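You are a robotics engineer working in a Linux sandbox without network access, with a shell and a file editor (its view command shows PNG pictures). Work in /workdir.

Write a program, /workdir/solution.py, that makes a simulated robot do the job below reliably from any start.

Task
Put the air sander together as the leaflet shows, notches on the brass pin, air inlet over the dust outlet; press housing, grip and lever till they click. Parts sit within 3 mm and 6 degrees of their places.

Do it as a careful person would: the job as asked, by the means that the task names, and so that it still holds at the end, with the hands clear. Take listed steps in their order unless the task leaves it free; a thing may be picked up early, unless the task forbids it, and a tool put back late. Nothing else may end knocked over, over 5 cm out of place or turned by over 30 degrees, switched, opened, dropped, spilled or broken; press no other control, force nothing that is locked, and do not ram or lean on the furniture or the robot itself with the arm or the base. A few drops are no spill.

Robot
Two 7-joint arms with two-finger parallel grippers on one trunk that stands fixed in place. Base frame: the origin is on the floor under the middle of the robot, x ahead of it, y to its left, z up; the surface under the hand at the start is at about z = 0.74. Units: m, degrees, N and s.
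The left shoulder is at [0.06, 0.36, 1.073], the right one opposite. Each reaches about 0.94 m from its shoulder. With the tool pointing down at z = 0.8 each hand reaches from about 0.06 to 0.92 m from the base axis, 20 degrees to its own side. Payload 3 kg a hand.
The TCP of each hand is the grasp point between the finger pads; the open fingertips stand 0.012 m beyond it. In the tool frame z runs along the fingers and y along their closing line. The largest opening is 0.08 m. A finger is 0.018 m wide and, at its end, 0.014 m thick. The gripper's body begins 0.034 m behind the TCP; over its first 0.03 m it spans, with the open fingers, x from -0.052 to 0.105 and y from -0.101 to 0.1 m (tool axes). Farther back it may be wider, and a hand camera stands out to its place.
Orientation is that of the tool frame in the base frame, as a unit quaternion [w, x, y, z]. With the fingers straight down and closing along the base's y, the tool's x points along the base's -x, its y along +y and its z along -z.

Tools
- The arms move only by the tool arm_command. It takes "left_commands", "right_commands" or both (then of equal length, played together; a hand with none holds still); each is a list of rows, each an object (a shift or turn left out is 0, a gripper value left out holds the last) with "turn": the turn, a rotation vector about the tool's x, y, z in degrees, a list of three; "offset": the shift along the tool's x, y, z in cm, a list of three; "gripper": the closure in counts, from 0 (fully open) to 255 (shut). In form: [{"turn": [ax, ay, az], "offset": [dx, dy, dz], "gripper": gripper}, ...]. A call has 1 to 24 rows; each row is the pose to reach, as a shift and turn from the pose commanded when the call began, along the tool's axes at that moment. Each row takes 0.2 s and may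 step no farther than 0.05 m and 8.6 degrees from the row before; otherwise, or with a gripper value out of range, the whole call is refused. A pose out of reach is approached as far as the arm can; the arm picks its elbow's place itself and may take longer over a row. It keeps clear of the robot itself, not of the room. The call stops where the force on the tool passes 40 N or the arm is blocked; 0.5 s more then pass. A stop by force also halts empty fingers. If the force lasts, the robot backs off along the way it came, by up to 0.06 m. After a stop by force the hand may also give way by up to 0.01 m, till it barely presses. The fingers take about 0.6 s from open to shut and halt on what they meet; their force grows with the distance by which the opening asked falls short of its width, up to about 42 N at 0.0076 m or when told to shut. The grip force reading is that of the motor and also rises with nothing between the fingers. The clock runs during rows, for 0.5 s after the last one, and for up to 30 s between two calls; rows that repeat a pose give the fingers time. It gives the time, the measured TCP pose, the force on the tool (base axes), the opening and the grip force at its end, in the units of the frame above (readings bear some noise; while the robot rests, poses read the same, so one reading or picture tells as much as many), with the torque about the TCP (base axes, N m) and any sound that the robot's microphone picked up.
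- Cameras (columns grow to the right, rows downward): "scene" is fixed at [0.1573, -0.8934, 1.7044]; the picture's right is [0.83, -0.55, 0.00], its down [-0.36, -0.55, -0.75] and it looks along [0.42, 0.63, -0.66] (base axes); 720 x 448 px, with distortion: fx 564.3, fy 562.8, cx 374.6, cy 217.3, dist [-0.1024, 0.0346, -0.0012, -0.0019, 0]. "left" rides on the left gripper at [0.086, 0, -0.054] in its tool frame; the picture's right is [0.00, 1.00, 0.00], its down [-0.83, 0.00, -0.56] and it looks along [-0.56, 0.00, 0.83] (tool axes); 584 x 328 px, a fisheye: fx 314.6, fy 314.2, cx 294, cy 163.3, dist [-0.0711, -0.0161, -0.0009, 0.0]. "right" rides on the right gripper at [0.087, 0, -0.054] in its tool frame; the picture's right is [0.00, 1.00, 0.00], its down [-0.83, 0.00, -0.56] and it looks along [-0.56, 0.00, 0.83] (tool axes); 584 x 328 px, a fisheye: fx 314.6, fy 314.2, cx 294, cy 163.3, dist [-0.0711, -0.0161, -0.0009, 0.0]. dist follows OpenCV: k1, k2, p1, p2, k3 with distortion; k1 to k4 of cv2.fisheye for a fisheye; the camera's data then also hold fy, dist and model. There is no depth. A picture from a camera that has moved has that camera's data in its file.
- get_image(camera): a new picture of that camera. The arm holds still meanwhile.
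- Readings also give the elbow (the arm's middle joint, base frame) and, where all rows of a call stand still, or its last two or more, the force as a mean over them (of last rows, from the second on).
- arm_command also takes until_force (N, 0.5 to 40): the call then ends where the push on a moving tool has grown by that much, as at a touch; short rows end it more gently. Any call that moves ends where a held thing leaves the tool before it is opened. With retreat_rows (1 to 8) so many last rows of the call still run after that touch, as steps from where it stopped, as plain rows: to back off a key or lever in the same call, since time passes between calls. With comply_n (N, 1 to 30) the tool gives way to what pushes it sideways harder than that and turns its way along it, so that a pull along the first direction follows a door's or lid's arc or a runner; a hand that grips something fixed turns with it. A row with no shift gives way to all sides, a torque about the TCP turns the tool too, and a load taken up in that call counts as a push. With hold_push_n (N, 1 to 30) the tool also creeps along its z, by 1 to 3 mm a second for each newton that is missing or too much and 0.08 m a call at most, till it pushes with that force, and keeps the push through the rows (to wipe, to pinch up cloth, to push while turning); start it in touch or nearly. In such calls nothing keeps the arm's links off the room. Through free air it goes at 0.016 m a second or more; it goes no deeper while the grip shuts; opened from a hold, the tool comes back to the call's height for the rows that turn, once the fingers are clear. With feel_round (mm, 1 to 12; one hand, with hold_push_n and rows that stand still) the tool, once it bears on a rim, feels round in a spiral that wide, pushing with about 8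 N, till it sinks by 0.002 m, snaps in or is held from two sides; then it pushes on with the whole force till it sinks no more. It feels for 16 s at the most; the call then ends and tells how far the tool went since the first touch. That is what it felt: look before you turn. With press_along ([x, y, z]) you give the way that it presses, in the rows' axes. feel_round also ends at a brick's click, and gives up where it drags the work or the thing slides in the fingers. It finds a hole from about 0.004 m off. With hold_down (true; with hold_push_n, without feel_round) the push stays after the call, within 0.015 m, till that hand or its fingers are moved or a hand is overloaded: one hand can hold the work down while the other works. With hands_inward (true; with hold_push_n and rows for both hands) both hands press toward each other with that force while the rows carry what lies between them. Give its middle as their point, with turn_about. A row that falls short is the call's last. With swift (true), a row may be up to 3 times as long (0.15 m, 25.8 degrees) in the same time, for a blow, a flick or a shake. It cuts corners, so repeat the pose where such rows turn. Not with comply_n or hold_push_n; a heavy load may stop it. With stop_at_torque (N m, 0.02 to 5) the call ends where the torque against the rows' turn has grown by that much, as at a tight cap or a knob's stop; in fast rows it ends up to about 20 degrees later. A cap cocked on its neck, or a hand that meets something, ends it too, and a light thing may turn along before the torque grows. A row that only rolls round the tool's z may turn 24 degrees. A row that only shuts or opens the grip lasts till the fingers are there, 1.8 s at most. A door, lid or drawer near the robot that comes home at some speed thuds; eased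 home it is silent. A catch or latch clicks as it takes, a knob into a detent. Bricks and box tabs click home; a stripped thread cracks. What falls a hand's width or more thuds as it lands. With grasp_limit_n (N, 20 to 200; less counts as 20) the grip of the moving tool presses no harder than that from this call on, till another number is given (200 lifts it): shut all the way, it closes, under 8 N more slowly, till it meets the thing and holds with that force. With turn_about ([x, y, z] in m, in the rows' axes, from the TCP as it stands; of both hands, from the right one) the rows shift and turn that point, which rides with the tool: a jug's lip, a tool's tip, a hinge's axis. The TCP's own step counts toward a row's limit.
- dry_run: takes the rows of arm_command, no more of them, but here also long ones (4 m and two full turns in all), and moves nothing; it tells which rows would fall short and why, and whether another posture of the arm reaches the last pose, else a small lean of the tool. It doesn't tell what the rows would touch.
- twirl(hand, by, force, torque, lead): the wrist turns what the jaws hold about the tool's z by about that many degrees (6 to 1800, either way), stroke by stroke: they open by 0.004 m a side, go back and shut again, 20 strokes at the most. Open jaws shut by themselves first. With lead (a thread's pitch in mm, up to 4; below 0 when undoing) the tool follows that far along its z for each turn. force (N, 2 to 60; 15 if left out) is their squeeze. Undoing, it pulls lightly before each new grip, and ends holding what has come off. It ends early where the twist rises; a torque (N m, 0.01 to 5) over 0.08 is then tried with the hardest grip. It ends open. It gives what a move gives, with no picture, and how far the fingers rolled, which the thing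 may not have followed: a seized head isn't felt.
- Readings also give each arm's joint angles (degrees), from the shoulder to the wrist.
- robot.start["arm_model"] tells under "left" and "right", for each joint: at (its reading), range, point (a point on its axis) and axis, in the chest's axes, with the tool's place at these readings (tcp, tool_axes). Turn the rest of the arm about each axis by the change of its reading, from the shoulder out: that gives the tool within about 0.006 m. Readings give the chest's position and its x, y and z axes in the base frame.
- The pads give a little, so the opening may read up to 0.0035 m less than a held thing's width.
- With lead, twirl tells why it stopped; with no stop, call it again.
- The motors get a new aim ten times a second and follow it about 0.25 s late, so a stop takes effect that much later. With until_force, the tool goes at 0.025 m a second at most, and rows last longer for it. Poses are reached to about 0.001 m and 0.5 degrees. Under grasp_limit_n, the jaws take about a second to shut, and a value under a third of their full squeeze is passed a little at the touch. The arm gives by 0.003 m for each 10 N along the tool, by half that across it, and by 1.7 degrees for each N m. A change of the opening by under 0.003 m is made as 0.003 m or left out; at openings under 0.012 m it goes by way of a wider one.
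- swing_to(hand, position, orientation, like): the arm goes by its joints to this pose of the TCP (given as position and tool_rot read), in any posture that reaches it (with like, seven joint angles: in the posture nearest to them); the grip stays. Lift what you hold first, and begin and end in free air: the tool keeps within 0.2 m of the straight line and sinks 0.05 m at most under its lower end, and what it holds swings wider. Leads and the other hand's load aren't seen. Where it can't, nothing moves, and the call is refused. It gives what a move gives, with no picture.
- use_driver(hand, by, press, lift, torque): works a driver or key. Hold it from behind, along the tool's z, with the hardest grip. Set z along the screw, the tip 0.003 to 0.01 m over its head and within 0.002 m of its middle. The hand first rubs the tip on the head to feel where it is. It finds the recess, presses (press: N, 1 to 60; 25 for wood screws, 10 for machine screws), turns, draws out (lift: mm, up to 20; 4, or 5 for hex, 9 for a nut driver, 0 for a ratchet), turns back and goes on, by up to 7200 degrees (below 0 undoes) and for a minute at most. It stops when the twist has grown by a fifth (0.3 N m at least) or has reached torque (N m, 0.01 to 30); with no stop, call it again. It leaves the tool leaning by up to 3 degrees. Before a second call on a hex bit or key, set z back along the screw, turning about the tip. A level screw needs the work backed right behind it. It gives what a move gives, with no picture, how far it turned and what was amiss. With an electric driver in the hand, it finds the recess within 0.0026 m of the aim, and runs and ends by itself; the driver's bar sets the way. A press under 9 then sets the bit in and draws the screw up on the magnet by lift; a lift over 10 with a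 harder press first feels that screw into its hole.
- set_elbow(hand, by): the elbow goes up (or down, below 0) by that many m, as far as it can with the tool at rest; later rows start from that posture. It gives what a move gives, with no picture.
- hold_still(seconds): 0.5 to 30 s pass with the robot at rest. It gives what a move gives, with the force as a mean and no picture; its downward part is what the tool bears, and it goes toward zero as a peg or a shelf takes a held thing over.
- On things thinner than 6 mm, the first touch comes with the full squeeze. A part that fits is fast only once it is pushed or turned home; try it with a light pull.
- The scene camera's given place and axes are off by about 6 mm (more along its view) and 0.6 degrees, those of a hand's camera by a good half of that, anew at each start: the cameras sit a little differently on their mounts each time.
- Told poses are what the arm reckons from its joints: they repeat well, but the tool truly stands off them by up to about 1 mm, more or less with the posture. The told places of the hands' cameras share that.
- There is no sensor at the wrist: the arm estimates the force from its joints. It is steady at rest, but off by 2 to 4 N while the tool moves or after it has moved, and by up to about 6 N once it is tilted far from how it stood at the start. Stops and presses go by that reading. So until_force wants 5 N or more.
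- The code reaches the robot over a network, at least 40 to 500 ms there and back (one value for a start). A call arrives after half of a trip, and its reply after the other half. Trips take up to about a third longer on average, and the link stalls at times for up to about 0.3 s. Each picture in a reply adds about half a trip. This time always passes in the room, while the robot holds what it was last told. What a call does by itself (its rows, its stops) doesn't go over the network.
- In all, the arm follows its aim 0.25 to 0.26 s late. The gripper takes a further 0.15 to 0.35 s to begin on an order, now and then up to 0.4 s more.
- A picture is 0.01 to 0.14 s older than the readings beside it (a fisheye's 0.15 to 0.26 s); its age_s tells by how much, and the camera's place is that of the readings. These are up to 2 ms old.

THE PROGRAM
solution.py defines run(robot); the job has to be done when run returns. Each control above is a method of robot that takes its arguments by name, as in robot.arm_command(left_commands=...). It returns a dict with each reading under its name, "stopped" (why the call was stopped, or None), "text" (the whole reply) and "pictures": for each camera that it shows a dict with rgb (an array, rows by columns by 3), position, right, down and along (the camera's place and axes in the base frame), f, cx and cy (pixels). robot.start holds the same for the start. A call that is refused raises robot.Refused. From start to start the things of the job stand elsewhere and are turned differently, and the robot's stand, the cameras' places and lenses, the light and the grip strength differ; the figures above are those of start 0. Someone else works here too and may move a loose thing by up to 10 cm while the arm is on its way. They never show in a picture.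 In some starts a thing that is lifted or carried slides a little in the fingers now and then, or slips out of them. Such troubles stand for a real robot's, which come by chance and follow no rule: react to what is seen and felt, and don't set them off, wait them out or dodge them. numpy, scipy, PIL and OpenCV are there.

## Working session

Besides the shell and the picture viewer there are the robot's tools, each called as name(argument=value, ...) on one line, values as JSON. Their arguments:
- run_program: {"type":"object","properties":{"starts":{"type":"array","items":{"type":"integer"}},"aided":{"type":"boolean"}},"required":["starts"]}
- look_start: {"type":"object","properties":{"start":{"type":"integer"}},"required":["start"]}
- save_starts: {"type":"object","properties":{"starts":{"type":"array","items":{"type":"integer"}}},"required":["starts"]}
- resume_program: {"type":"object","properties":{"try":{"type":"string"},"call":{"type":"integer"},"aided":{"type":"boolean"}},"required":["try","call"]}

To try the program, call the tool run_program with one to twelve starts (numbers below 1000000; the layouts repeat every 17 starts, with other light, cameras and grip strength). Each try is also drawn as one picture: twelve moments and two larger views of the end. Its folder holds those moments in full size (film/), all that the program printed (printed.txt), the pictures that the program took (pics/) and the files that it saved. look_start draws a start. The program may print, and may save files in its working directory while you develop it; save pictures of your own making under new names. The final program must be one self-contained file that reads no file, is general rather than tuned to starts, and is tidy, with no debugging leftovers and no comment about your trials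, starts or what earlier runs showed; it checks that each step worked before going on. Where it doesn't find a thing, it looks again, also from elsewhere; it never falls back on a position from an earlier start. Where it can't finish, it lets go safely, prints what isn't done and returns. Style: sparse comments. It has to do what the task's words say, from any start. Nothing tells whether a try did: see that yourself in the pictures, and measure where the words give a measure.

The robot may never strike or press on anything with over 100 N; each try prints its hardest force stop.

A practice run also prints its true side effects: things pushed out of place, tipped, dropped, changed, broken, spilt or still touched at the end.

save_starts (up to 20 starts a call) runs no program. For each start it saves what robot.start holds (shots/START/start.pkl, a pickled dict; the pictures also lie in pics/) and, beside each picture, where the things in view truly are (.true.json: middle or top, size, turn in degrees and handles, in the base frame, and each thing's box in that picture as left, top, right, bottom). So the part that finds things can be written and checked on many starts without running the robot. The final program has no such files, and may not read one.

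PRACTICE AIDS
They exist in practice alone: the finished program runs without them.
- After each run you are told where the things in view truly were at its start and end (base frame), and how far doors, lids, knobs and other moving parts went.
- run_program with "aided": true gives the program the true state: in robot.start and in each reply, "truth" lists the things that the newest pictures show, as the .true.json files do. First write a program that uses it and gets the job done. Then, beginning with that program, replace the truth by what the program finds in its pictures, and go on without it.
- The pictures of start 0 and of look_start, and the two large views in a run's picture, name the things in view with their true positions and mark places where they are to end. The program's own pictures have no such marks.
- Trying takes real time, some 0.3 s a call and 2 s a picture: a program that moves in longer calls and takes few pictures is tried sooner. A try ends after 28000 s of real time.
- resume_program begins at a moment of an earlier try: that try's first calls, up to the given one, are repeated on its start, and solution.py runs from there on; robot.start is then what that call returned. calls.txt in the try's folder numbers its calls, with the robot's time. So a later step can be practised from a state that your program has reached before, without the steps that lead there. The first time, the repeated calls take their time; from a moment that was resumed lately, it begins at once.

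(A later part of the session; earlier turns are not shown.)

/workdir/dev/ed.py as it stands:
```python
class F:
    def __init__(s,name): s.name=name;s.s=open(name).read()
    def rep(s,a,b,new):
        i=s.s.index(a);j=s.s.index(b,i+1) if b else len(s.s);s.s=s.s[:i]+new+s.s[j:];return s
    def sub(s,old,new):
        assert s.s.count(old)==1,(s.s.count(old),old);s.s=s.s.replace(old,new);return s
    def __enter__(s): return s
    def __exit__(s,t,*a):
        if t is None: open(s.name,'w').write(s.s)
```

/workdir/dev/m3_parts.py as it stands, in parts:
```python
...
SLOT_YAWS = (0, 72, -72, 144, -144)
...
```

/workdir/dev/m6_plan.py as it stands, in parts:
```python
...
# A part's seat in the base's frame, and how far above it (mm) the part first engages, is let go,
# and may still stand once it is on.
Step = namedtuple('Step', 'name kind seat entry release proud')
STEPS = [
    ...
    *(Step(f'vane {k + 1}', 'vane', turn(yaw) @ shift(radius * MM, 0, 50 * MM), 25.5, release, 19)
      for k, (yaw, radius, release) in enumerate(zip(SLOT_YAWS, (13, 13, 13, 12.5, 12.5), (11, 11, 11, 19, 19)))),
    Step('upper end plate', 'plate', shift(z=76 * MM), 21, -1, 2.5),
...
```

```bash
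cd /workdir/dev; cat m5_arm.py; cat m3_parts.py
```

```text
# ---------------------------------------------------------------- the arms

SHOULDERS = {'left': np.array([0.06, 0.36, 1.073]), 'right': np.array([0.06, -0.36, 1.073])}
RESTS = {'left': shift(0.35, 0.5, 1.05), 'right': shift(0.35, -0.5, 1.05)}
SHORTEST_REACH = 0.23
LONGEST_REACH = 0.712
WIDEST_TWIST = 150.0
JOINT_RANGES = ((10, 165), (-125, 125), (15, 165), (-197, 107))


def wrist_from_shoulder(side, pose):
    return place_of(pose) + 0.207 * pose[:3, 2] - SHOULDERS[side]


def stretch(side, pose):
    wrist = wrist_from_shoulder(side, pose)
    along = wrist @ pose[:3, 2]
    return math.hypot(along, np.linalg.norm(wrist - along * pose[:3, 2]) - 0.088)


def easy_yaw(side, pose):
    """The heading at which the last joint is in the middle of its range."""
    wrist = wrist_from_shoulder(side, pose)
    return math.degrees(math.atan2(wrist[1], wrist[0])) + (45 if side == 'right' else -45)


def twist(side, pose):
    return wrap(heading(pose) - easy_yaw(side, pose))


def reaches(side, pose):
    if not SHORTEST_REACH < stretch(side, pose) < LONGEST_REACH or abs(twist(side, pose)) > WIDEST_TWIST:
        return False
    return lean(pose) < 20 or all(low < angle < high for angle, (low, high) in zip(elbow_up(side, pose)[3:], JOINT_RANGES))


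def elbow_up(side, pose):
    """Joint angles for this pose with the elbow above the line from shoulder to wrist."""
    upper, fore = 0.3266, 0.3928
    wrist, tool = wrist_from_shoulder(side, pose), -pose[:3, 2]
    forearm = outward = unit(wrist * (1, 1, 0))
    for _ in range(4):
        # The last joint sits beside the one before it; where the wrist is nearly straight, on its outer side.
        offset = unit(np.cross(tool, np.cross(forearm + 0.5 * (forearm @ tool) ** 8 * outward, tool)))
        x, y, up = wrist - 0.088 * offset
        out = math.hypot(x, y)
        bend = math.acos(np.clip((out ** 2 + up ** 2 - upper ** 2 - fore ** 2) / (2 * upper * fore), -1, 1))
        shoulder = math.atan2(out, up) - math.atan2(fore * math.sin(bend), upper + fore * math.cos(bend)) - 0.255
        elbow = bend + 0.468
        forearm = np.array([x, y, 0]) / out * math.sin(shoulder + elbow) + UP * math.cos(shoulder + elbow)
    level, hinge, mirror = np.array([-y, x, 0]) / out, np.cross(offset, tool), 1 if side == 'right' else -1
    angles = np.degrees([mirror * math.atan2(y, x), shoulder, 0, elbow,
                         mirror * math.atan2(hinge @ np.cross(forearm, level), hinge @ level),
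                         math.atan2(forearm @ offset, forearm @ tool),
                         mirror * math.atan2(offset @ pose[:3, 1], offset @ pose[:3, 0])])
    return [*angles[:6].tolist(), float(wrap(angles[6] + 45) - 45)]


def raised(pose, mm):
    return shift(z=mm * MM) @ pose


class Arm:
    def __init__(self, robot, side):
        self.robot = robot
        self.side = side
        self.mounting = np.zeros(6)
        self.height_error = 0.0
        self.read(robot.start)
        self.aim = self.pose
        self.clicked = False
        self.load = None
        self.snags = []

    @property
    def parked(self):
        return apart(self.aim, RESTS[self.side]) < 10 * MM

    def strain(self, pose):
        """A cost that is zero for easy poses and infinite out of reach; poses that gave trouble cost more."""
        if not reaches(self.side, pose) or pose[1, 3] * (1 if self.side == 'right' else -1) > 0.22:
            return math.inf
        snags = sum(apart(pose, snag) < 20 * MM and angle_between(pose, snag) < 12 for snag in self.snags)
        return (twist(self.side, pose) / 100) ** 4 + (max(0, stretch(self.side, pose) - 0.62) / 0.06) ** 2 + 3 * snags

    def wrist_gap(self, pose, points):
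        """The gap in mm between these points and the wrist, which comes low when the hand leans."""
        wrist = wrist_from_shoulder(self.side, pose)
        inward = unit(np.cross(pose[:3, 2], np.cross(pose[:3, 2], wrist * (1, 1, 0))))
        return np.linalg.norm(points - (SHOULDERS[self.side] + wrist + 0.088 * inward), axis=1).min(initial=1) / MM - 65

    def read(self, reply):
        w, x, y, z = reply[self.side + '_tool_rot']
        position = np.array(reply[self.side + '_position']) - self.height_error * UP
        self.pose = frame(Rotation.from_quat([x, y, z, w]).as_matrix(), position) @ DOWN
        self.opening, self.squeeze = reply[self.side + '_opening'], reply[self.side + '_finger_force']

    def took(self, reply, target):
        """Takes in the reply to a move; tells whether it ran to its end."""
        self.read(reply)
        self.aim = self.pose if reply['stopped'] else target
        self.clicked |= bool(re.search(r'heard:.*(snap|click)', reply['text']))
        if self.load and ('left the tool' in str(reply['stopped']) or self.opening / MM < 0.9 * self.load.width - 0.8):
            kind, self.load = self.load.kind, None
            raise Dropped(kind, place_of(self.pose))
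        return not reply['stopped']

    def set_height_error(self, error):
        self.height_error += error
        self.pose, self.aim = raised(self.pose, -error / MM), raised(self.aim, -error / MM)

    def send(self, poses, opening=None, **options):
        """Runs one call through these hand poses."""
        rows = []
        for pose in poses:
            step = DOWN @ inverse(self.aim) @ pose @ DOWN
            rows.append({'offset': (100 * place_of(step)).tolist(),
                         'turn': Rotation.from_matrix(step[:3, :3]).as_rotvec(degrees=True).tolist()})
            if opening is not None:
                rows[-1]['gripper'] = int(round(255 * (1 - np.clip(opening / 80, 0, 1))))
        try:
            reply = self.robot.arm_command(**{self.side + '_commands': rows}, **options)
        except self.robot.Refused as refusal:
            raise Trouble(f'a move of the {self.side} arm was refused: {refusal}') from refusal
        return self.took(reply, poses[-1])

    def line(self, target, step):
        """Poses from the present aim to the target; the wrist turns the way its range allows."""
        ends = (self.aim, target)
        yaws = [easy_yaw(self.side, pose) + twist(self.side, pose) for pose in ends]
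        tilts = [Rotation.from_matrix((pose @ turn(-yaw))[:3, :3]).as_rotvec() for pose, yaw in zip(ends, yaws)]
        way = place_of(target) - place_of(self.aim)
        swing = abs(yaws[1] - yaws[0]) + math.degrees(np.linalg.norm(tilts[1] - tilts[0]))
        count = max(1, math.ceil(np.linalg.norm(way) / (step * MM) - 1e-6), math.ceil(swing / 8))
        return [nudge([*(place_of(self.aim) + u * way), *(tilts[0] + u * (tilts[1] - tilts[0]))])
                @ turn(yaws[0] + u * (yaws[1] - yaws[0])) for u in np.arange(1, count + 1) / count]

    def glide(self, target, step=40.0, opening=None, **options):
        poses = self.line(target, step) + [target]
        return all(self.send(poses[k:k + 24], opening, **options) for k in range(0, len(poses), 24))

    def move(self, target, step=40.0, opening=None):
        """A move through free air, in rows of at most step mm."""
        for _ in range(2):
            if not self.glide(target, step, opening):
                raise Trouble(f'the {self.side} arm was stopped on its way')
            if np.linalg.norm(place_of(self.pose) - place_of(target)) < 1.5 * MM and angle_between(self.pose, target) < 1:
                return
            self.aim = self.pose
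        if np.linalg.norm(place_of(self.pose) - place_of(target)) > 4 * MM or angle_between(self.pose, target) > 3:
            raise FellShort(f'the {self.side} arm fell short')

    def swing(self, target):
        """Goes to the target in short joint moves, which keep the elbow up."""
        poses = self.line(target, 10)
        hops = math.ceil(max(np.linalg.norm(place_of(target) - place_of(self.aim)) / 0.16,
                             (lean(target) + lean(self.aim)) / 30) + 1e-6)
        for hop in range(1, hops + 1):
            pose = poses[max(0, round(hop * len(poses) / hops) - 1)]
            x, y, z, w = Rotation.from_matrix((pose @ DOWN)[:3, :3]).as_quat().tolist()
            try:
                reply = self.robot.swing_to(hand=self.side, position=(place_of(pose) + self.height_error * UP).tolist(),
                                            orientation=[w, x, y, z], like=elbow_up(self.side, pose))
            except self.robot.Refused:
                self.move(pose, 25)
                continue
            if not self.took(reply, pose):
                raise Trouble(f'the {self.side} arm was stopped on its way')

    def home_in(self, target, tolerance=(0.25, 0.25), tries=8):
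        """Comes down onto the target until the joints' friction leaves the hand close enough to it."""
        offset = np.zeros(3)
        for attempt in range(tries):
            aim = shift(*offset) @ target
            steps = ((1.5, 6), (0, 6), (0, 4), (0, 2), (0, 0), (0, 0))
            if not self.send([aim @ shift(side * MM, side * MM, up * MM) for side, up in steps]):
                raise Trouble(f'the {self.side} arm was stopped on its way')
            miss = place_of(self.pose) - place_of(target)
            slack = 1 + max(0, attempt - 2) * 0.25
            if np.all(np.abs(miss @ target[:3, :2]) < slack * np.array(tolerance) * MM):
                break
            offset -= np.clip(miss, -3 * MM, 3 * MM) * (0.9 if attempt == 0 else 0.5)

    def lower(self, target, step=1.5, force=7.0, axis=UP):
        """Goes down along the axis to the target's depth, or till it touches; gives the mm left."""
        self.glide(shift(*axis * (axis @ place_of(target - self.aim))) @ self.aim, step, until_force=force)
        return float(axis @ place_of(self.pose - target)) / MM

    def set_opening(self, mm):
        self.send([self.aim] * 2, mm)

    def let_go(self, opening):
        self.load = None
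        self.set_opening(opening)
        self.move(self.aim @ shift(z=55 * MM), 10)

    def look(self):
        picture = self.robot.get_image(camera=self.side)['pictures'][self.side]
        return View(picture, place_of(self.pose), self.opening, self.mounting)


# ---------------------------------------------------------------- the parts
# Sizes are in mm. A part's frame has its origin on its axis at its underside; x points
# away from the notch, along the dust outlet or air inlet, and to the lever's plug end.

HEIGHTS = {'base': 40, 'plate': 10, 'rotor': 25.5, 'cylinder': 26, 'vane': 25, 'bearing': 9, 'housing': 65,
           'grip': 18, 'lever': 22.2, 'stand': 14.7}
PIN_TOP = 85.5
SHAFT_TOP = 97.0
SLOT_YAWS = (0, 72, -72, 144, -144)
POCKET_XS = (0, -40, 40, -80, 80)
POCKETS = [shift(x * MM, 0, 6.3 * MM) for x in POCKET_XS]

OUTLET = pipe(10.3, (40, 0, 27.6), (85.9, 0, 27.6))
PIN = lathe((1.6, 42), (1.6, PIN_TOP - 3), (0.4, PIN_TOP)) - (22 * MM, 0, 0)
SHAFT = lathe((4.2, 40), (4.2, SHAFT_TOP))
NIPPLE = pipe(6, (60, 0, 39), (86, 0, 39))


def lever_slab(z, inset=0.0):
    ends = ((-62 + inset, 12.9 - inset), (7.8 - inset, 10.2 - inset))
    return np.array([[x, side * half, z] for x, half in ends for side in (-1, 1)]) * MM


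SOLIDS = {
    'base': [lathe((62.5, 0), (55, 13), (45, 28), (33, 40)), OUTLET, SHAFT, PIN],
    'plate': [lathe((24, 0), (24, 10))],
    'rotor': [lathe((17, 0), (17, 25.5))],
    'cylinder': [lathe((24, 0), (24, 26))],
    'vane': [block((-4.9, 4.9), (-1.4, 1.4), (0, 25))],
    'bearing': [lathe((12, 0), (12, 9))],
    'housing': [lathe((28.5, 0), (28.5, 53)), lathe((25.7, 50), (25.7, 61), (23.2, 65)),
                block((25, 62.3), (-13.1, 13.1), (28.6, 48)), block((38.2, 60.4), (-12, 12), (45, 68)), NIPPLE],
    'grip': [lathe((28.5, 0), (29.5, 1), (29.5, 12), (28.5, 14.4), (25, 18))],
    'lever': [np.vstack([lever_slab(13.8), lever_slab(19.3), lever_slab(22.2, 2.7)]),
              block((-7.1, 7.1), (-8, 8), (0, 16))],
    'stand': [block(np.linspace(-101, 101, 41), np.linspace(-23.5, 23.5, 9), (0, 6)),
              *(block(x + np.linspace(-9.5, 9.5, 5), (-6, 0, 6), (6, 10, 14.7)) for x in POCKET_XS)],
}

SKINS = {kind: np.vstack([skin(solid) for solid in solids]) for kind, solids in SOLIDS.items()}

# Only the faces of these parts have a colour of their own; their sides mirror the mat.
FACES = {'plate': ring(23.9, 9.5), 'bearing': ring(10.2, 9)}


def near_side(edges, eye, slack=0.2):
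    towards = eye - edges[:, :3]
    return edges[(towards * edges[:, 6:9]).sum(1) > -slack * towards[:, 2]]


def outlet_edges(eye):
    outlet = outline([OUTLET], eye, DARK)
    return outlet[outlet[:, 0] > 68 * MM]


def pointer_edges(eye):
    return np.vstack([outlet_edges(eye), outline([PIN], eye, YELLOW, spacing=3)])


def base_edges(eye):
    skirt = np.vstack([circle_edge(62.5, 1.8, YELLOW, count=120), circle_edge(54.85, 12.3, NOT_YELLOW, count=120)])
    return np.vstack([near_side(skirt[skirt[:, 6] < 0.85], eye), outlet_edges(eye)])


def bare_base_edges(eye):
    return np.vstack([base_edges(eye), circle_edge(23.55, 40, BRIGHT)])


def notch_edges(z):
    return np.vstack([line_edge((-23.3, side * 2.4, z), (-20.2, side * 2.4, z), (0, -side, 0), STEEL, 4)
                      for side in (-1, 1)] + [line_edge((-19.7, -1.6, z), (-19.7, 1.6, z), (-1, 0, 0), STEEL, 3)])


def rim_edges(z):
    rim = circle_edge(23.9, z, GREY)
    return rim[rim[:, 6] > -0.985]


def plate_edges(eye):
    return np.vstack([rim_edges(9.3), notch_edges(10), circle_edge(11.4, 10, DARK, count=24)])


def cylinder_edges(eye):
    return np.vstack([rim_edges(25.5), notch_edges(26), circle_edge(19.6, 25.5, STEEL, x=1.9, inward=True)])


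def slot_edges(z=25.5):
    sides = np.vstack([line_edge((7.8, side * 1.75, z), (16, side * 1.75, z), (0, -side, 0), CREAM, 7)
                       for side in (-1, 1)])
    return np.vstack([moved(turn(yaw), sides) for yaw in SLOT_YAWS])


def rotor_edges(eye):
    rim = circle_edge(17, 25.5, CREAM, count=60)
    return np.vstack([rim[np.abs(wrap(np.arange(60) * 6.0, 72)) > 10], slot_edges()])


def bearing_edges(eye):
    return np.vstack([circle_edge(10.2, 9, RED, count=36), circle_edge(6.75, 9, RED, inward=True, count=24)])


def vane_edges(eye, above=19):
    """The top of a standing vane; its short edges count more, as only they fix it lengthwise."""
    edges = outline([block((-4.7, 4.7), (-1.4, 1.4), (0, 25))], eye, RED, spacing=1.0)
    if abs(eye[0]) > abs(eye[1]):
        end = math.copysign(1, eye[0])
        edges = np.vstack([edges, line_edge((4.7 * end, -1.2, 25), (4.7 * end, 1.2, 25), (end, 0, 0), CREAM, 3)])
    edges = edges[edges[:, 2] > above * MM]
    return np.repeat(edges, 1 + 2 * (np.abs(edges[:, 4]) > 0.9), axis=0)


def vane_tip_edges(eye):
    """The lower end of a vane that hangs edge-on below the fingers."""
    end = math.copysign(4.4, eye[0])
    sides = [line_edge((end, side * 1.4, 1.2), (end, side * 1.4, 9), (0, side, 0), RED, 10) for side in (-1, 1)]
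    return np.vstack([*sides, line_edge((end, -1, 0.5), (end, 1, 0.5), (0, 0, -1), RED, 8)])


def socket_edges():
    corners = [(41.8, -8.4), (56.8, -8.4), (56.8, 8.4), (41.8, 8.4)]
    inward = [(0, 1, 0), (-1, 0, 0), (0, -1, 0), (1, 0, 0)]
    return np.vstack([line_edge((*corners[k], 68), (*corners[k - 3], 68), inward[k], PALE, 10)[1:-1]
                      for k in range(4)])


def housing_edges(eye):
    edges = outline(SOLIDS['housing'], eye, TEAL)
    return np.vstack([edges[edges[:, 0] < 62.5 * MM], socket_edges()])


def grip_edges(eye):
    return outline(SOLIDS['grip'], eye, DARK)


def lever_edges(eye):
    return outline(SOLIDS['lever'], eye, RED)


def stand_edges(eye):
    return outline(SOLIDS['stand'][:1], eye, BLUE, spacing=3)


def held_edges(kind, eye):
    """The edges that show while a part hangs in the fingers."""
    edges = EDGES[kind](eye)
    if kind in ('plate', 'rotor', 'cylinder', 'bearing'):
        sides = outline(SOLIDS[kind], eye, CREAM if kind == 'rotor' else DARK)
        edges = np.vstack([edges, sides[sides[:, 2] < (HEIGHTS[kind] - 2) * MM]])
    return edges


def fitted_edges(kind, first, eye):
    """The edges that show once a part is on the sander."""
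    edges = EDGES[kind](eye)
    if first:
        edges[edges[:, 12] > 0, 9:] = STEEL
    return edges


def silhouette(kind, eye):
    """The edges that show however a part lies."""
    cue = {'vane': RED, 'lever': RED, 'housing': TEAL, 'rotor': CREAM}.get(kind, DARK)
    edges = outline(SOLIDS[kind][:4], eye, cue, spacing=1.0 if kind == 'vane' else 2.0)
    if kind in FACES:
        face = circle_edge(23.9, 9.3, GREY) if kind == 'plate' else bearing_edges(eye)
        edges = np.vstack([face, edges[edges[:, 2] < 2 * MM]])
    return edges


EDGES = {'base': base_edges, 'plate': plate_edges, 'rotor': rotor_edges, 'cylinder': cylinder_edges,
         'vane': vane_edges, 'bearing': bearing_edges, 'housing': housing_edges, 'grip': grip_edges,
         'lever': lever_edges, 'stand': stand_edges}
```

```bash
cd /workdir/dev; cat t.sh; cat fin.py; cat vn.py; cat build.sh; cat tail_dev.py; ls ../runs/027_start81 ../runs/033_start17
```

```text
#!/bin/bash
# t.sh RUN from to : compact trace
awk -v a=$2 -v b=$3 '$1>=a && $1<=b' /workdir/runs/$1/trace.txt | sed 's/the force on the tool changed by as much as was asked; the commanded pose now lies on the row.s line, as far along as the tool got/touch/; s/ 0\.0 0\.0\]/]/g; s/  */ /g' | grep -v "> aim_point\|= inspect\|= find\|> find\|> let_go\|= advance\|touch$" | cut -c1-${4:-130}
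import pickle,sys,numpy as np
run=sys.argv[1]
L=pickle.load(open(f'../runs/{run}/log.pkl','rb'))
P=[l for l in L if l['kind']=='pic' and l['truth']]
best={}
for l in P:
    T=l['truth'];b=[t for t in T if t['name']=='sander base']
    if not b or l['base'] is None: continue
    b=b[0];yaw=np.radians(b['yaw']);R=np.array([[np.cos(yaw),-np.sin(yaw)],[np.sin(yaw),np.cos(yaw)]])
    axis=np.array(b['centre'][:2])-R@[0.0117,0];G={}
    for t in T:
        if 'centre' not in t or t['name']=='sander base': continue
        d=(np.array(t['centre'][:2])-axis)@R*1e3
        if np.linalg.norm(d)<50 and 0.77<t['centre'][2]<0.86:
            G.setdefault(t['name'],[]).append((t['centre'][2]*1e3-740,*d,(t['yaw']-b['yaw']+180)%360-180,min(t['tilt'],180-t['tilt']),l['n']))
    for k,v in G.items():
        if k=='rotor vane':
            for e in v: best[k,round(np.degrees(np.arctan2(e[2],e[1]))/72)]=e
        elif k=='end plate':
            for e in v: best[k,e[0]>60]=e
        else: best[k,0]=v[0]
w=lambda a,p:(a+p/2)%p-p/2
out=[];bad=False
for (k,i),(z,x,y,yaw,tilt,n) in sorted(best.items()):
    if k=='rotor vane': goal,dy=(63,12.4*np.cos(np.radians(72*i)),12.4*np.sin(np.radians(72*i))),w(yaw-72*i,180)
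    elif k=='end plate': goal,dy=(81 if i else 45,0,0),yaw
    elif k=='slotted rotor': goal,dy=(63,0,0),w(yaw,72)
    elif k=='motor cylinder': goal,dy=(63,0,0),yaw
    elif k=='ball bearing': goal,dy=(90.5,0,0),0
    elif k=='sander housing': goal,dy=(74,28.7,0),yaw
    elif k=='palm grip': goal,dy=(102,0,0),0
    else: continue
    d=np.linalg.norm(np.array([z,x,y])-goal);out.append(f"{k.split()[-1][:3]}{d:.0f}/{dy:.0f}"+(f't{tilt}' if tilt>2 else '')+('!' if d>2.6 or abs(dy)>4 or tilt>4 else ''))
print(run,len(out),' '.join(out))
import pickle,sys,numpy as np
run=sys.argv[1];L=pickle.load(open(f'../runs/{run}/log.pkl','rb'));last=None
for l in L:
    if l['kind']!='pic' or not l['truth'] or len(l['stack'])<7: continue
    T=l['truth'];b=[t for t in T if t['name']=='sander base']
    if not b: continue
    b=b[0];yaw=np.radians(b['yaw']);R=np.array([[np.cos(yaw),-np.sin(yaw)],[np.sin(yaw),np.cos(yaw)]]);axis=np.array(b['centre'][:2])-R@[0.0117,0]
    s=[]
    for t in T:
        if t['name']=='rotor vane' and np.linalg.norm(np.array(t['centre'][:2])-axis)<.03 and t['centre'][2]<.83:
            d=(np.array(t['centre'][:2])-axis)@R*1e3;a=np.degrees(np.arctan2(d[1],d[0]));k=round(a/72);s.append((k,round(np.hypot(*d)),round(t['centre'][2]*1e3-740),round((t['yaw']-b['yaw']-72*k+90)%180-90),t['tilt']))
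    s=sorted(s)
    if s and s!=last: print(run,l['n'],len(l['stack']),s)
    last=s or last
#!/bin/bash
cd /workdir/dev
cat m1_geom.py m2_view.py m3_parts.py m4_find.py m5_arm.py m6_plan.py m7_job.py m8_run.py > /workdir/solution.py
[ "$1" = final ] || cat tail_dev.py >> /workdir/solution.py
python3 -m py_compile /workdir/solution.py && wc -l /workdir/solution.py; rm -rf /workdir/__pycache__


# ================= development wrapper
import pickle, time, os, traceback, sys, functools
np.set_printoptions(suppress=True, linewidth=200, precision=2)
def show(p):
    import warnings;warnings.simplefilter('ignore')
    e=Rotation.from_matrix(p[:3,:3]).as_euler('ZYX',degrees=True)
    return f'[{p[0,3]*1e3:.2f} {p[1,3]*1e3:.2f} {p[2,3]*1e3:.2f} | {e[0]:.1f} {e[1]:.1f} {e[2]:.1f}]'
SPY=[None];JOB=[None];DEPTH=[];TRACE=[]
def note(*a):
    TRACE.append(f'{SPY[0].n:4d} '+' '*len(DEPTH)+' '.join(str(x) for x in a))
def brief(x):
    if isinstance(x,np.ndarray): return show(x) if x.shape==(4,4) else str(np.round(x*1e3).astype(int)) if x.size<8 else 'arr'
    if isinstance(x,Arm): return x.side
    if isinstance(x,Step): return x.name
    if isinstance(x,Thing): return x.kind+show(x.pose)
    if isinstance(x,Grip): return f'Grip({show(x.pick)} w{x.width:.0f}/{x.opening:.0f} c{x.cost:.1f} {x.twirl})'
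    if isinstance(x,Load): return 'Load'+show(x.held)
    if isinstance(x,View): return f'view{getattr(x,"n","")}'
    if isinstance(x,float): return f'{x:.2f}'
    if isinstance(x,(tuple,list)): return '('+' '.join(brief(y) for y in x[:4])+')' if len(x)<5 else f'<{len(x)}>'
    if callable(x): return getattr(getattr(x,'func',x),'__name__','f')
    return str(x)[:40]
class Spy:
    def __init__(s,robot):
        s.r=robot;s.start=robot.start;s.Refused=robot.Refused;s.log=[];s.n=0;s.last={k:v for k,v in robot.start.items() if k not in('pictures','truth','arm_model')}
    def __getattr__(s,name):
        f=getattr(s.r,name)
        def g(**k):
            try: o=f(**k)
            except s.Refused as e: note('  REFUSED',name,str(e)[:150]);raise
            s.n+=1;tag='/'.join(DEPTH[-2:])
            if name=='get_image':
                arm=[a for a in JOB[0].arms if a.side==k['camera']] if JOB[0] else []
                s.log.append(dict(kind='pic',n=s.n,tag=tag,cam=k['camera'],pic=o['pictures'][k['camera']],truth=o.get('truth'),state=s.last,mounting=arm[0].mounting if arm else np.zeros(6),dz=arm[0].height_error if arm else 0,
                                  base=JOB[0].base,stack=list(JOB[0].stack),load=(arm[0].load.kind,arm[0].load.held) if arm and arm[0].load else None,stand=JOB[0].stand,loose=[(t.kind,t.pose) for t in JOB[0].loose]))
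            else:
                s.last={a:b for a,b in o.items() if a not in('pictures','truth')}
                s.log.append(dict(kind=name,n=s.n,tag=tag,args=k,reply=s.last))
                heard=re.findall(r'heard:[^\n]*',o['text'])
                if o['stopped'] or heard: note('  !',o['stopped'] or '',*heard)
            return o
        return g
    def save(s):
        pickle.dump(s.log,open('log.pkl','wb'));open('trace.txt','w').write('\n'.join(TRACE)+'\n')
def traced(f,name,method,quiet=False):
    @functools.wraps(f)
    def g(*a,**k):
        args=' '.join(brief(x) for x in a[method:])
        if not quiet: note('>',name,args)
        DEPTH.append(name)
        try: r=f(*a,**k)
        except Exception as e:
            DEPTH.pop();note('X',name,repr(e));raise
        DEPTH.pop()
        if r is not None or quiet: note('=',name,args if quiet else '','->',brief(r))
        return r
    return g
for _c in (Bench,Job):
  for _n,_f in list(vars(_c).items()):
    if callable(_f) and _n not in('__init__','hardship','stack_solids','sander_solids','loose_solids','posts','lookalikes','on_stand','pockets','pocket_of','screened','move_stand','update_stand','index_of','confirm','align_rotor','on_axis','grasp','obstacles','park','cross','travel','views_of','on_sander','best_grip','persist','vacated','missing','letdowns','seat_of','way_to_take','empty_hands','suspect','map_bench','update','close_on','is_on','refit','locate_base'): setattr(_c,_n,traced(_f,_n,1))
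Arm.lower=traced(Arm.lower,'lower',2,True)
_fit=fit
def fit(shape,pose,views,*a,**k):
    p,s=_fit(shape,pose,views,*a,**k)
    if sys._getframe(1).f_code.co_name not in('settle','locate','find_stand','<listcomp>') : note('  fit',brief(shape),brief(views[0]),'d',show(inverse(pose)@p),f'{s:.2f}')
    return p,s
def _outer(f,name):
    def g(*a,**k):
        r=f(*a,**k)
        if sys._getframe(1).f_code.co_name not in('settle','detect','vacated','<genexpr>'): note('  ',name,brief(a[0]),'->',brief(r))
        return r
    return g
_hunches=hunches
def hunches(*a):
    r=_hunches(*a);note('  hunches',a[0],[np.round(x*1e3).astype(int).tolist() for x in r[:6]]);return r
settle=_outer(settle,'settle');find_notch=_outer(find_notch,'notch');locate=_outer(locate,'locate');in_slot=_outer(in_slot,'in_slot');vane_foot=_outer(vane_foot,'foot')
_look=Arm.look
def look(self):
    v=_look(self);v.n=SPY[0].n;return v
Arm.look=look
_init=Job.__init__
def init(self,robot):
    _init(self,robot);JOB[0]=self
Job.__init__=init
_run=run
def run(robot):
    SPY[0]=spy=Spy(robot)
    try: _run(spy)
    except Exception: print('CRASH',traceback.format_exc()[-500:])
    print('calls',spy.n,'clock',spy.last['clock']);spy.save()
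../runs/027_start81:
calls.txt
film.png
printed.txt
solution.py
trace.txt

../runs/033_start17:
calls.txt
film.png
printed.txt
solution.py
trace.txt
```

```bash
cd /workdir/dev; grep -n "vane 1\|vane 2\|vane 3\|vane 4\|vane 5" ../runs/027_start81/trace.txt | grep "> insert"; ./t.sh 027_start81 300 330 170
```

```text
103: 193   > insert right vane 1 180
128: 225   > insert right vane 2 180
153: 254   > insert right vane 3 0
181: 287   > insert right vane 4 180
206: 315   > insert right vane 5 0
 300 > advance vane 4
 300 > examine vane 4
 301 fit base_edges view301 d [0.03 -0.32 0.00 | -0.0] 1.00
 301 fit rotor_edges view301 d [0.36 0.22 0.00 | 0.3] 1.00
 301 in_slot view301 -> True
 301 = examine -> [603.39 -34.92 790.00 | -31.2]
 301 > advance vane 5
 301 > inspect vane[681.36 -300.17 746.30 | 81.2]
 306 settle vane -> ([680.53 -300.62 746.30 | 81.3] 1.00)
 306 > pick vane[680.53 -300.62 746.30 | 81.3] right Grip([3.00 0.00 29.50 | 0.0] w2/28 c1.0 0)
 310 settle vane -> ([681.60 -300.94 746.30 | 81.7] 1.00)
 310 foot [681.60 -300.94 746.30 | 81.7] -> [681.60 -300.94 746.30 | 81.7]
 313 = lower 2.50 7 [ 0 0 1000] -> -0.51
 315 > insert right vane 5 0
 321 fit <lambda> view321 d [-0.06 -0.12 -0.00 | 0.0] 1.00
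 321 fit base_edges view321 d [-0.00 0.31 0.00 | -0.0] 1.00
 321 fit rotor_edges view321 d [0.01 0.16 0.00 | 0.1] 1.00
 321 = aim_point -> [602.18 -20.74 790.00 | 40.9]
 324 = lower 1.00 7 -> 0.60
 326 > advance vane 5
 326 > examine vane 5
 327 fit base_edges view327 d [-0.47 -0.08 0.00 | -0.1] 1.00
 327 fit rotor_edges view327 d [0.12 -0.61 0.00 | 0.4] 1.00
 327 in_slot view327 -> False
```

```bash
cd /workdir/dev; grep -n "vane 1\|vane 2\|vane 3\|vane 4\|vane 5" ../runs/033_start17/trace.txt | grep "> insert"; cat ../runs/033_start17/printed.txt | head -30; cat ../runs/027_start81/printed.txt
```

```text
141: 276  > insert left vane 1 0
214: 415  > insert left vane 2 0
269: 507  > insert left vane 3 180
320: 597  > insert left vane 4 180
359: 650  > insert right vane 5 0
test drop: vane 98
the vane has slipped out of the fingers
test drop: vane 114
the vane has slipped out of the fingers
test drop: vane 87
the vane has slipped out of the fingers
test drop: vane 81
the vane has slipped out of the fingers
test drop: vane 98
the vane has slipped out of the fingers
the sander is assembled
calls 676 clock 1120.7
the sander is assembled
calls 522 clock 841.2
```

```bash
cd /workdir/dev; ./t.sh 027_start81 320 375 170; sed -n 318,335p ../runs/027_start81/calls.txt | cut -c1-400
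```

```text
 321 fit <lambda> view321 d [-0.06 -0.12 -0.00 | 0.0] 1.00
 321 fit base_edges view321 d [-0.00 0.31 0.00 | -0.0] 1.00
 321 fit rotor_edges view321 d [0.01 0.16 0.00 | 0.1] 1.00
 321 = aim_point -> [602.18 -20.74 790.00 | 40.9]
 324 = lower 1.00 7 -> 0.60
 326 > advance vane 5
 326 > examine vane 5
 327 fit base_edges view327 d [-0.47 -0.08 0.00 | -0.1] 1.00
 327 fit rotor_edges view327 d [0.12 -0.61 0.00 | 0.4] 1.00
 327 in_slot view327 -> False
 331 fit base_edges view331 d [0.17 -0.01 0.00 | 0.1] 1.00
 331 fit rotor_edges view331 d [-0.06 -0.01 0.00 | 0.3] 1.00
 331 in_slot view331 -> True
 331 = examine -> [602.25 -19.90 790.00 | 41.6]
 331 > advance upper end plate
 331 > inspect plate[407.59 -3.17 740.00 | 153.6]
 336 settle plate -> ([411.19 -1.03 740.00 | 150.7] 0.98)
 336 notch view336 -> ([411.19 -1.03 740.00 | 150.7] 0.78)
 336 > pick plate[411.19 -1.03 740.00 | 150.7] right Grip([0.00 0.00 15.50 | -20.0] w47/68 c0.9 0)
 340 settle plate -> ([411.11 -0.99 740.00 | 150.6] 1.00)
 345 = lower 2.50 7 [ 0 0 1000] -> 0.19
 347 fit plate_edges view347 d [0.25 -0.24 -0.00 | -0.1] 0.99
 348 > insert right upper end plate 0
 354 fit <lambda> view354 d [0.21 0.01 -0.13 | 0.2 -0.0 0.0] 0.90
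 354 fit base_edges view354 d [-0.14 -0.36 0.00 | -0.2] 1.00
 354 = aim_point -> [593.47 -28.03 816.00 | -175.7]
 359 = lower 1.00 13 -> 1.07
 361 > advance upper end plate
 361 > examine upper end plate
 362 fit base_edges view362 d [0.00 -0.00 0.00 | 0.0] 0.99
 362 fit fitted_edges view362 d [0.07 0.07 -0.05 | 0.0 -0.0 0.0] 0.92
 362 = examine -> [594.40 -28.10 816.95 | -175.6 -0.0 0.0]
 362 > advance bearing
 362 > inspect bearing[413.79 159.06 740.00 | 0.0]
 367 settle bearing -> ([417.11 160.55 740.00 | 0.0] 0.90)
 367 > pick bearing[417.11 160.55 740.00 | 0.0] right Grip([0.00 0.00 14.50 | 110.0] w22/43 c0.0 135)
 371 settle bearing -> ([416.60 161.02 740.00 | 0.0] 0.73)
318 492.8 s swing_to
319 494.4 s swing_to
320 496.4 s arm_command
321 496.5 s get_image
322 498.2 s arm_command
323 499.9 s arm_command
324 502.6 s arm_command
325 503.9 s arm_command
326 505.9 s arm_command
327 506.0 s get_image
328 507.3 s arm_command
329 510.0 s swing_to
330 511.6 s arm_command
331 511.6 s get_image
332 512.7 s arm_command
333 514.6 s swing_to
334 516.8 s swing_to
335 519.1 s arm_command
```

```bash
cd /workdir/dev; ./t.sh 033_start17 270 300 170; echo ......; ./t.sh 033_start17 410 435 170; echo ......; ./t.sh 033_start17 505 525 170; echo .....;  ./t.sh 033_start17 595 676 170
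```

```text
 273 = lower 1.50 7 [234 667 708] -> -0.16
 276 = hand_over -> (left Grip([-3.00 0.00 29.50 | 180.0] w2/28 c1.0 0))
 276 > insert left vane 1 0
 283 fit <lambda> view283 d [1.12 -0.09 0.00 | 0.0] 0.96
 283 fit base_edges view283 d [-0.28 -0.31 0.00 | 0.0] 0.98
 283 fit rotor_edges view283 d [-0.29 -0.07 0.00 | 0.1] 1.00
 283 = aim_point -> [654.86 -51.86 790.00 | -98.8]
 286 = lower 1.00 7 -> -0.07
 288 > advance vane 1
 288 > examine vane 1
 289 fit base_edges view289 d [0.06 0.28 0.00 | 0.0] 1.00
 289 fit rotor_edges view289 d [-0.18 0.00 0.00 | -1.5] 1.00
 289 in_slot view289 -> False
 293 fit base_edges view293 d [-0.15 -0.00 0.00 | 0.0] 1.00
 293 fit rotor_edges view293 d [0.18 0.19 0.00 | -0.2] 1.00
 293 in_slot view293 -> False
 297 fit base_edges view297 d [0.07 -0.06 0.00 | -0.0] 1.00
 297 fit rotor_edges view297 d [0.03 -0.02 0.00 | -0.1] 1.00
 297 in_slot view297 -> True
 297 = examine -> [654.86 -51.86 790.00 | -100.6]
 297 > advance vane 2
 297 > inspect vane[761.32 -154.63 746.30 | 91.2]
......
 412 = lower 1.50 7 [232 669 706] -> -0.29
 415 = hand_over -> (left Grip([-3.00 0.00 29.50 | 180.0] w2/28 c1.0 0))
 415 > insert left vane 2 0
 422 fit <lambda> view422 d [-1.22 -0.19 0.00 | 0.0] 1.00
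 422 fit <lambda> view422 d [-0.02 -0.14 -1.41 | 0.0] 1.00
 422 fit base_edges view422 d [0.32 0.15 0.00 | -0.0] 1.00
 422 fit rotor_edges view422 d [-0.07 -0.05 0.00 | 0.1] 1.00
 422 = aim_point -> [668.73 -45.55 790.00 | -28.5]
 426 = lower 1.00 7 -> 0.45
 428 > advance vane 2
 428 > examine vane 2
 429 fit base_edges view429 d [-0.06 0.03 0.00 | 0.0] 1.00
 429 fit rotor_edges view429 d [0.01 0.10 0.00 | -0.0] 1.00
 429 in_slot view429 -> False
 433 fit base_edges view433 d [-0.06 -0.38 0.00 | -0.0] 1.00
 433 fit rotor_edges view433 d [-0.08 -0.16 0.00 | 0.1] 1.00
 433 in_slot view433 -> True
 433 = examine -> [668.36 -45.28 790.00 | -28.4]
 433 > advance vane 3
 433 > inspect vane[765.46 -196.47 746.30 | 89.7]
......
 507 = hand_over -> (left Grip([3.00 -0.00 29.50 | 180.0] w2/28 c0.0 180))
 507 > insert left vane 3 180
 514 fit <lambda> view514 d [-0.14 -0.12 0.00 | 0.0] 1.00
 514 fit base_edges view514 d [-0.08 0.20 0.00 | -0.0] 1.00
 514 fit rotor_edges view514 d [0.20 -0.01 0.00 | -0.0] 1.00
 514 = aim_point -> [644.21 -40.95 790.00 | 7.5]
 519 = lower 1.00 7 -> -0.27
 521 > advance vane 3
 521 > examine vane 3
 522 fit base_edges view522 d [0.06 -0.15 0.00 | 0.0] 1.00
 522 fit rotor_edges view522 d [-0.04 0.06 0.00 | -0.1] 1.00
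 522 in_slot view522 -> True
 522 = examine -> [644.12 -40.95 790.00 | -172.5]
 522 > advance vane 4
 522 > inspect vane[765.49 -235.65 746.30 | 89.5]
.....
 597 = hand_over -> (left Grip([3.00 -0.00 29.50 | 180.0] w2/28 c0.0 180))
 597 > insert left vane 4 180
 604 fit <lambda> view604 d [-1.45 -0.14 0.00 | 0.0] 1.00
 604 fit <lambda> view604 d [-0.02 -0.09 -1.57 | 0.0] 1.00
 604 fit base_edges view604 d [0.01 0.11 0.00 | -0.0] 1.00
 604 fit rotor_edges view604 d [-0.30 -0.03 0.00 | 0.1] 1.00
 604 = aim_point -> [666.20 -30.36 790.00 | -136.4]
 607 = lower 1.00 7 -> 0.35
 609 > advance vane 4
 609 > examine vane 4
 610 fit base_edges view610 d [-0.40 0.30 0.00 | 0.1] 1.00
 610 fit rotor_edges view610 d [0.05 0.19 0.00 | -0.0] 1.00
 610 in_slot view610 -> True
 610 = examine -> [666.72 -30.08 790.00 | 43.7]
 610 > advance vane 5
 610 > inspect vane[764.76 -275.47 746.30 | 89.5]
 620 settle vane -> ([764.03 -275.14 746.30 | 89.6] 1.00)
 620 > pick vane[764.03 -275.14 746.30 | 89.6] right Grip([3.00 0.00 29.50 | 0.0] w2/28 c2.1 0)
 624 settle vane -> ([764.84 -275.97 746.30 | 89.7] 0.92)
 624 foot [764.84 -275.97 746.30 | 89.7] -> [764.84 -275.97 746.30 | 89.7]
 627 = lower 2.50 7 [ 0 0 1000] -> 0.29
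 631 CHAOS drop vane [764.60 -273.30 838.49 | 89.7 -0.1 -0.1]
 631 X advance Dropped('the vane has slipped out of the fingers')
 631 > advance vane 5
 631 > search vane
 636 > inspect vane[764.42 -275.98 746.30 | 89.6]
 639 settle vane -> ([766.83 -277.13 746.30 | 89.6] 1.00)
 639 > pick vane[766.83 -277.13 746.30 | 89.6] right Grip([3.00 1.74 29.44 | 0.0 0.0 -4.0] w2/28 c2.2 0)
 643 settle vane -> ([767.18 -277.11 746.30 | 89.7] 0.97)
 643 foot [767.18 -277.11 746.30 | 89.7] -> [763.70 -277.10 746.54 | 89.7]
 648 = lower 2.50 7 [-70 0 998] -> 0.08
 650 > insert right vane 5 0
 656 fit <lambda> view656 d [-0.15 0.06 0.00 | 0.0] 1.00
 656 fit base_edges view656 d [0.54 0.33 0.00 | -0.2] 1.00
 656 fit rotor_edges view656 d [0.37 -0.06 0.00 | -0.2] 1.00
 656 = aim_point -> [652.46 -28.34 790.00 | 115.3]
 664 = lower 1.00 7 -> 0.11
 666 > advance vane 5
 666 > examine vane 5
 667 fit base_edges view667 d [-0.10 0.38 0.00 | -0.1] 1.00
 667 fit rotor_edges view667 d [0.04 -0.12 0.00 | 0.2] 1.00
 667 in_slot view667 -> False
 671 fit base_edges view671 d [0.07 -0.05 0.00 | -0.1] 1.00
 671 fit rotor_edges view671 d [-0.19 -0.16 0.00 | 0.2] 1.00
 671 in_slot view671 -> True
 671 = examine -> [652.48 -28.20 790.00 | 115.6]
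 671 > withdraw 
```

```bash
cd /workdir/dev; mkdir -p bak3; cp m[1-8]_*.py bak3/
python3 - <<'E'
from ed import F
with F('m6_plan.py') as f:
    f.sub("""enumerate(zip(SLOT_YAWS, (13, 13, 13, 12.5, 12.5), (11, 11, 11, 19, 19)))),""",
          """enumerate(zip(SLOT_YAWS[::-1], (12.5, 12.5, 13, 13, 13), (19, 19, 11, 11, 11)))),""")
    f.sub("""# and may still stand once it is on.
""","""# and may still stand once it is on. The vanes with the most room to slide outward go in last.
""")
E
./build.sh; grep -n "SLOT_YAWS" m*.py; df -h /workdir | tail -1; du -sh ../runs
```

```text
2382 /workdir/solution.py
m3_parts.py:11:SLOT_YAWS = (0, 72, -72, 144, -144)
m3_parts.py:92:    return np.vstack([moved(turn(yaw), sides) for yaw in SLOT_YAWS])
m6_plan.py:27:      for k, (yaw, radius, release) in enumerate(zip(SLOT_YAWS[::-1], (12.5, 12.5, 13, 13, 13), (19, 19, 11, 11, 11)))),
m6_plan.py:105:    twirls = {'rotor': SLOT_YAWS, 'bearing': range(0, 360, 45), 'grip': range(0, 360, 45)}.get(kind, (0,))
/dev/vda        252G  2.3G   79G   3% /
664M	../runs
```

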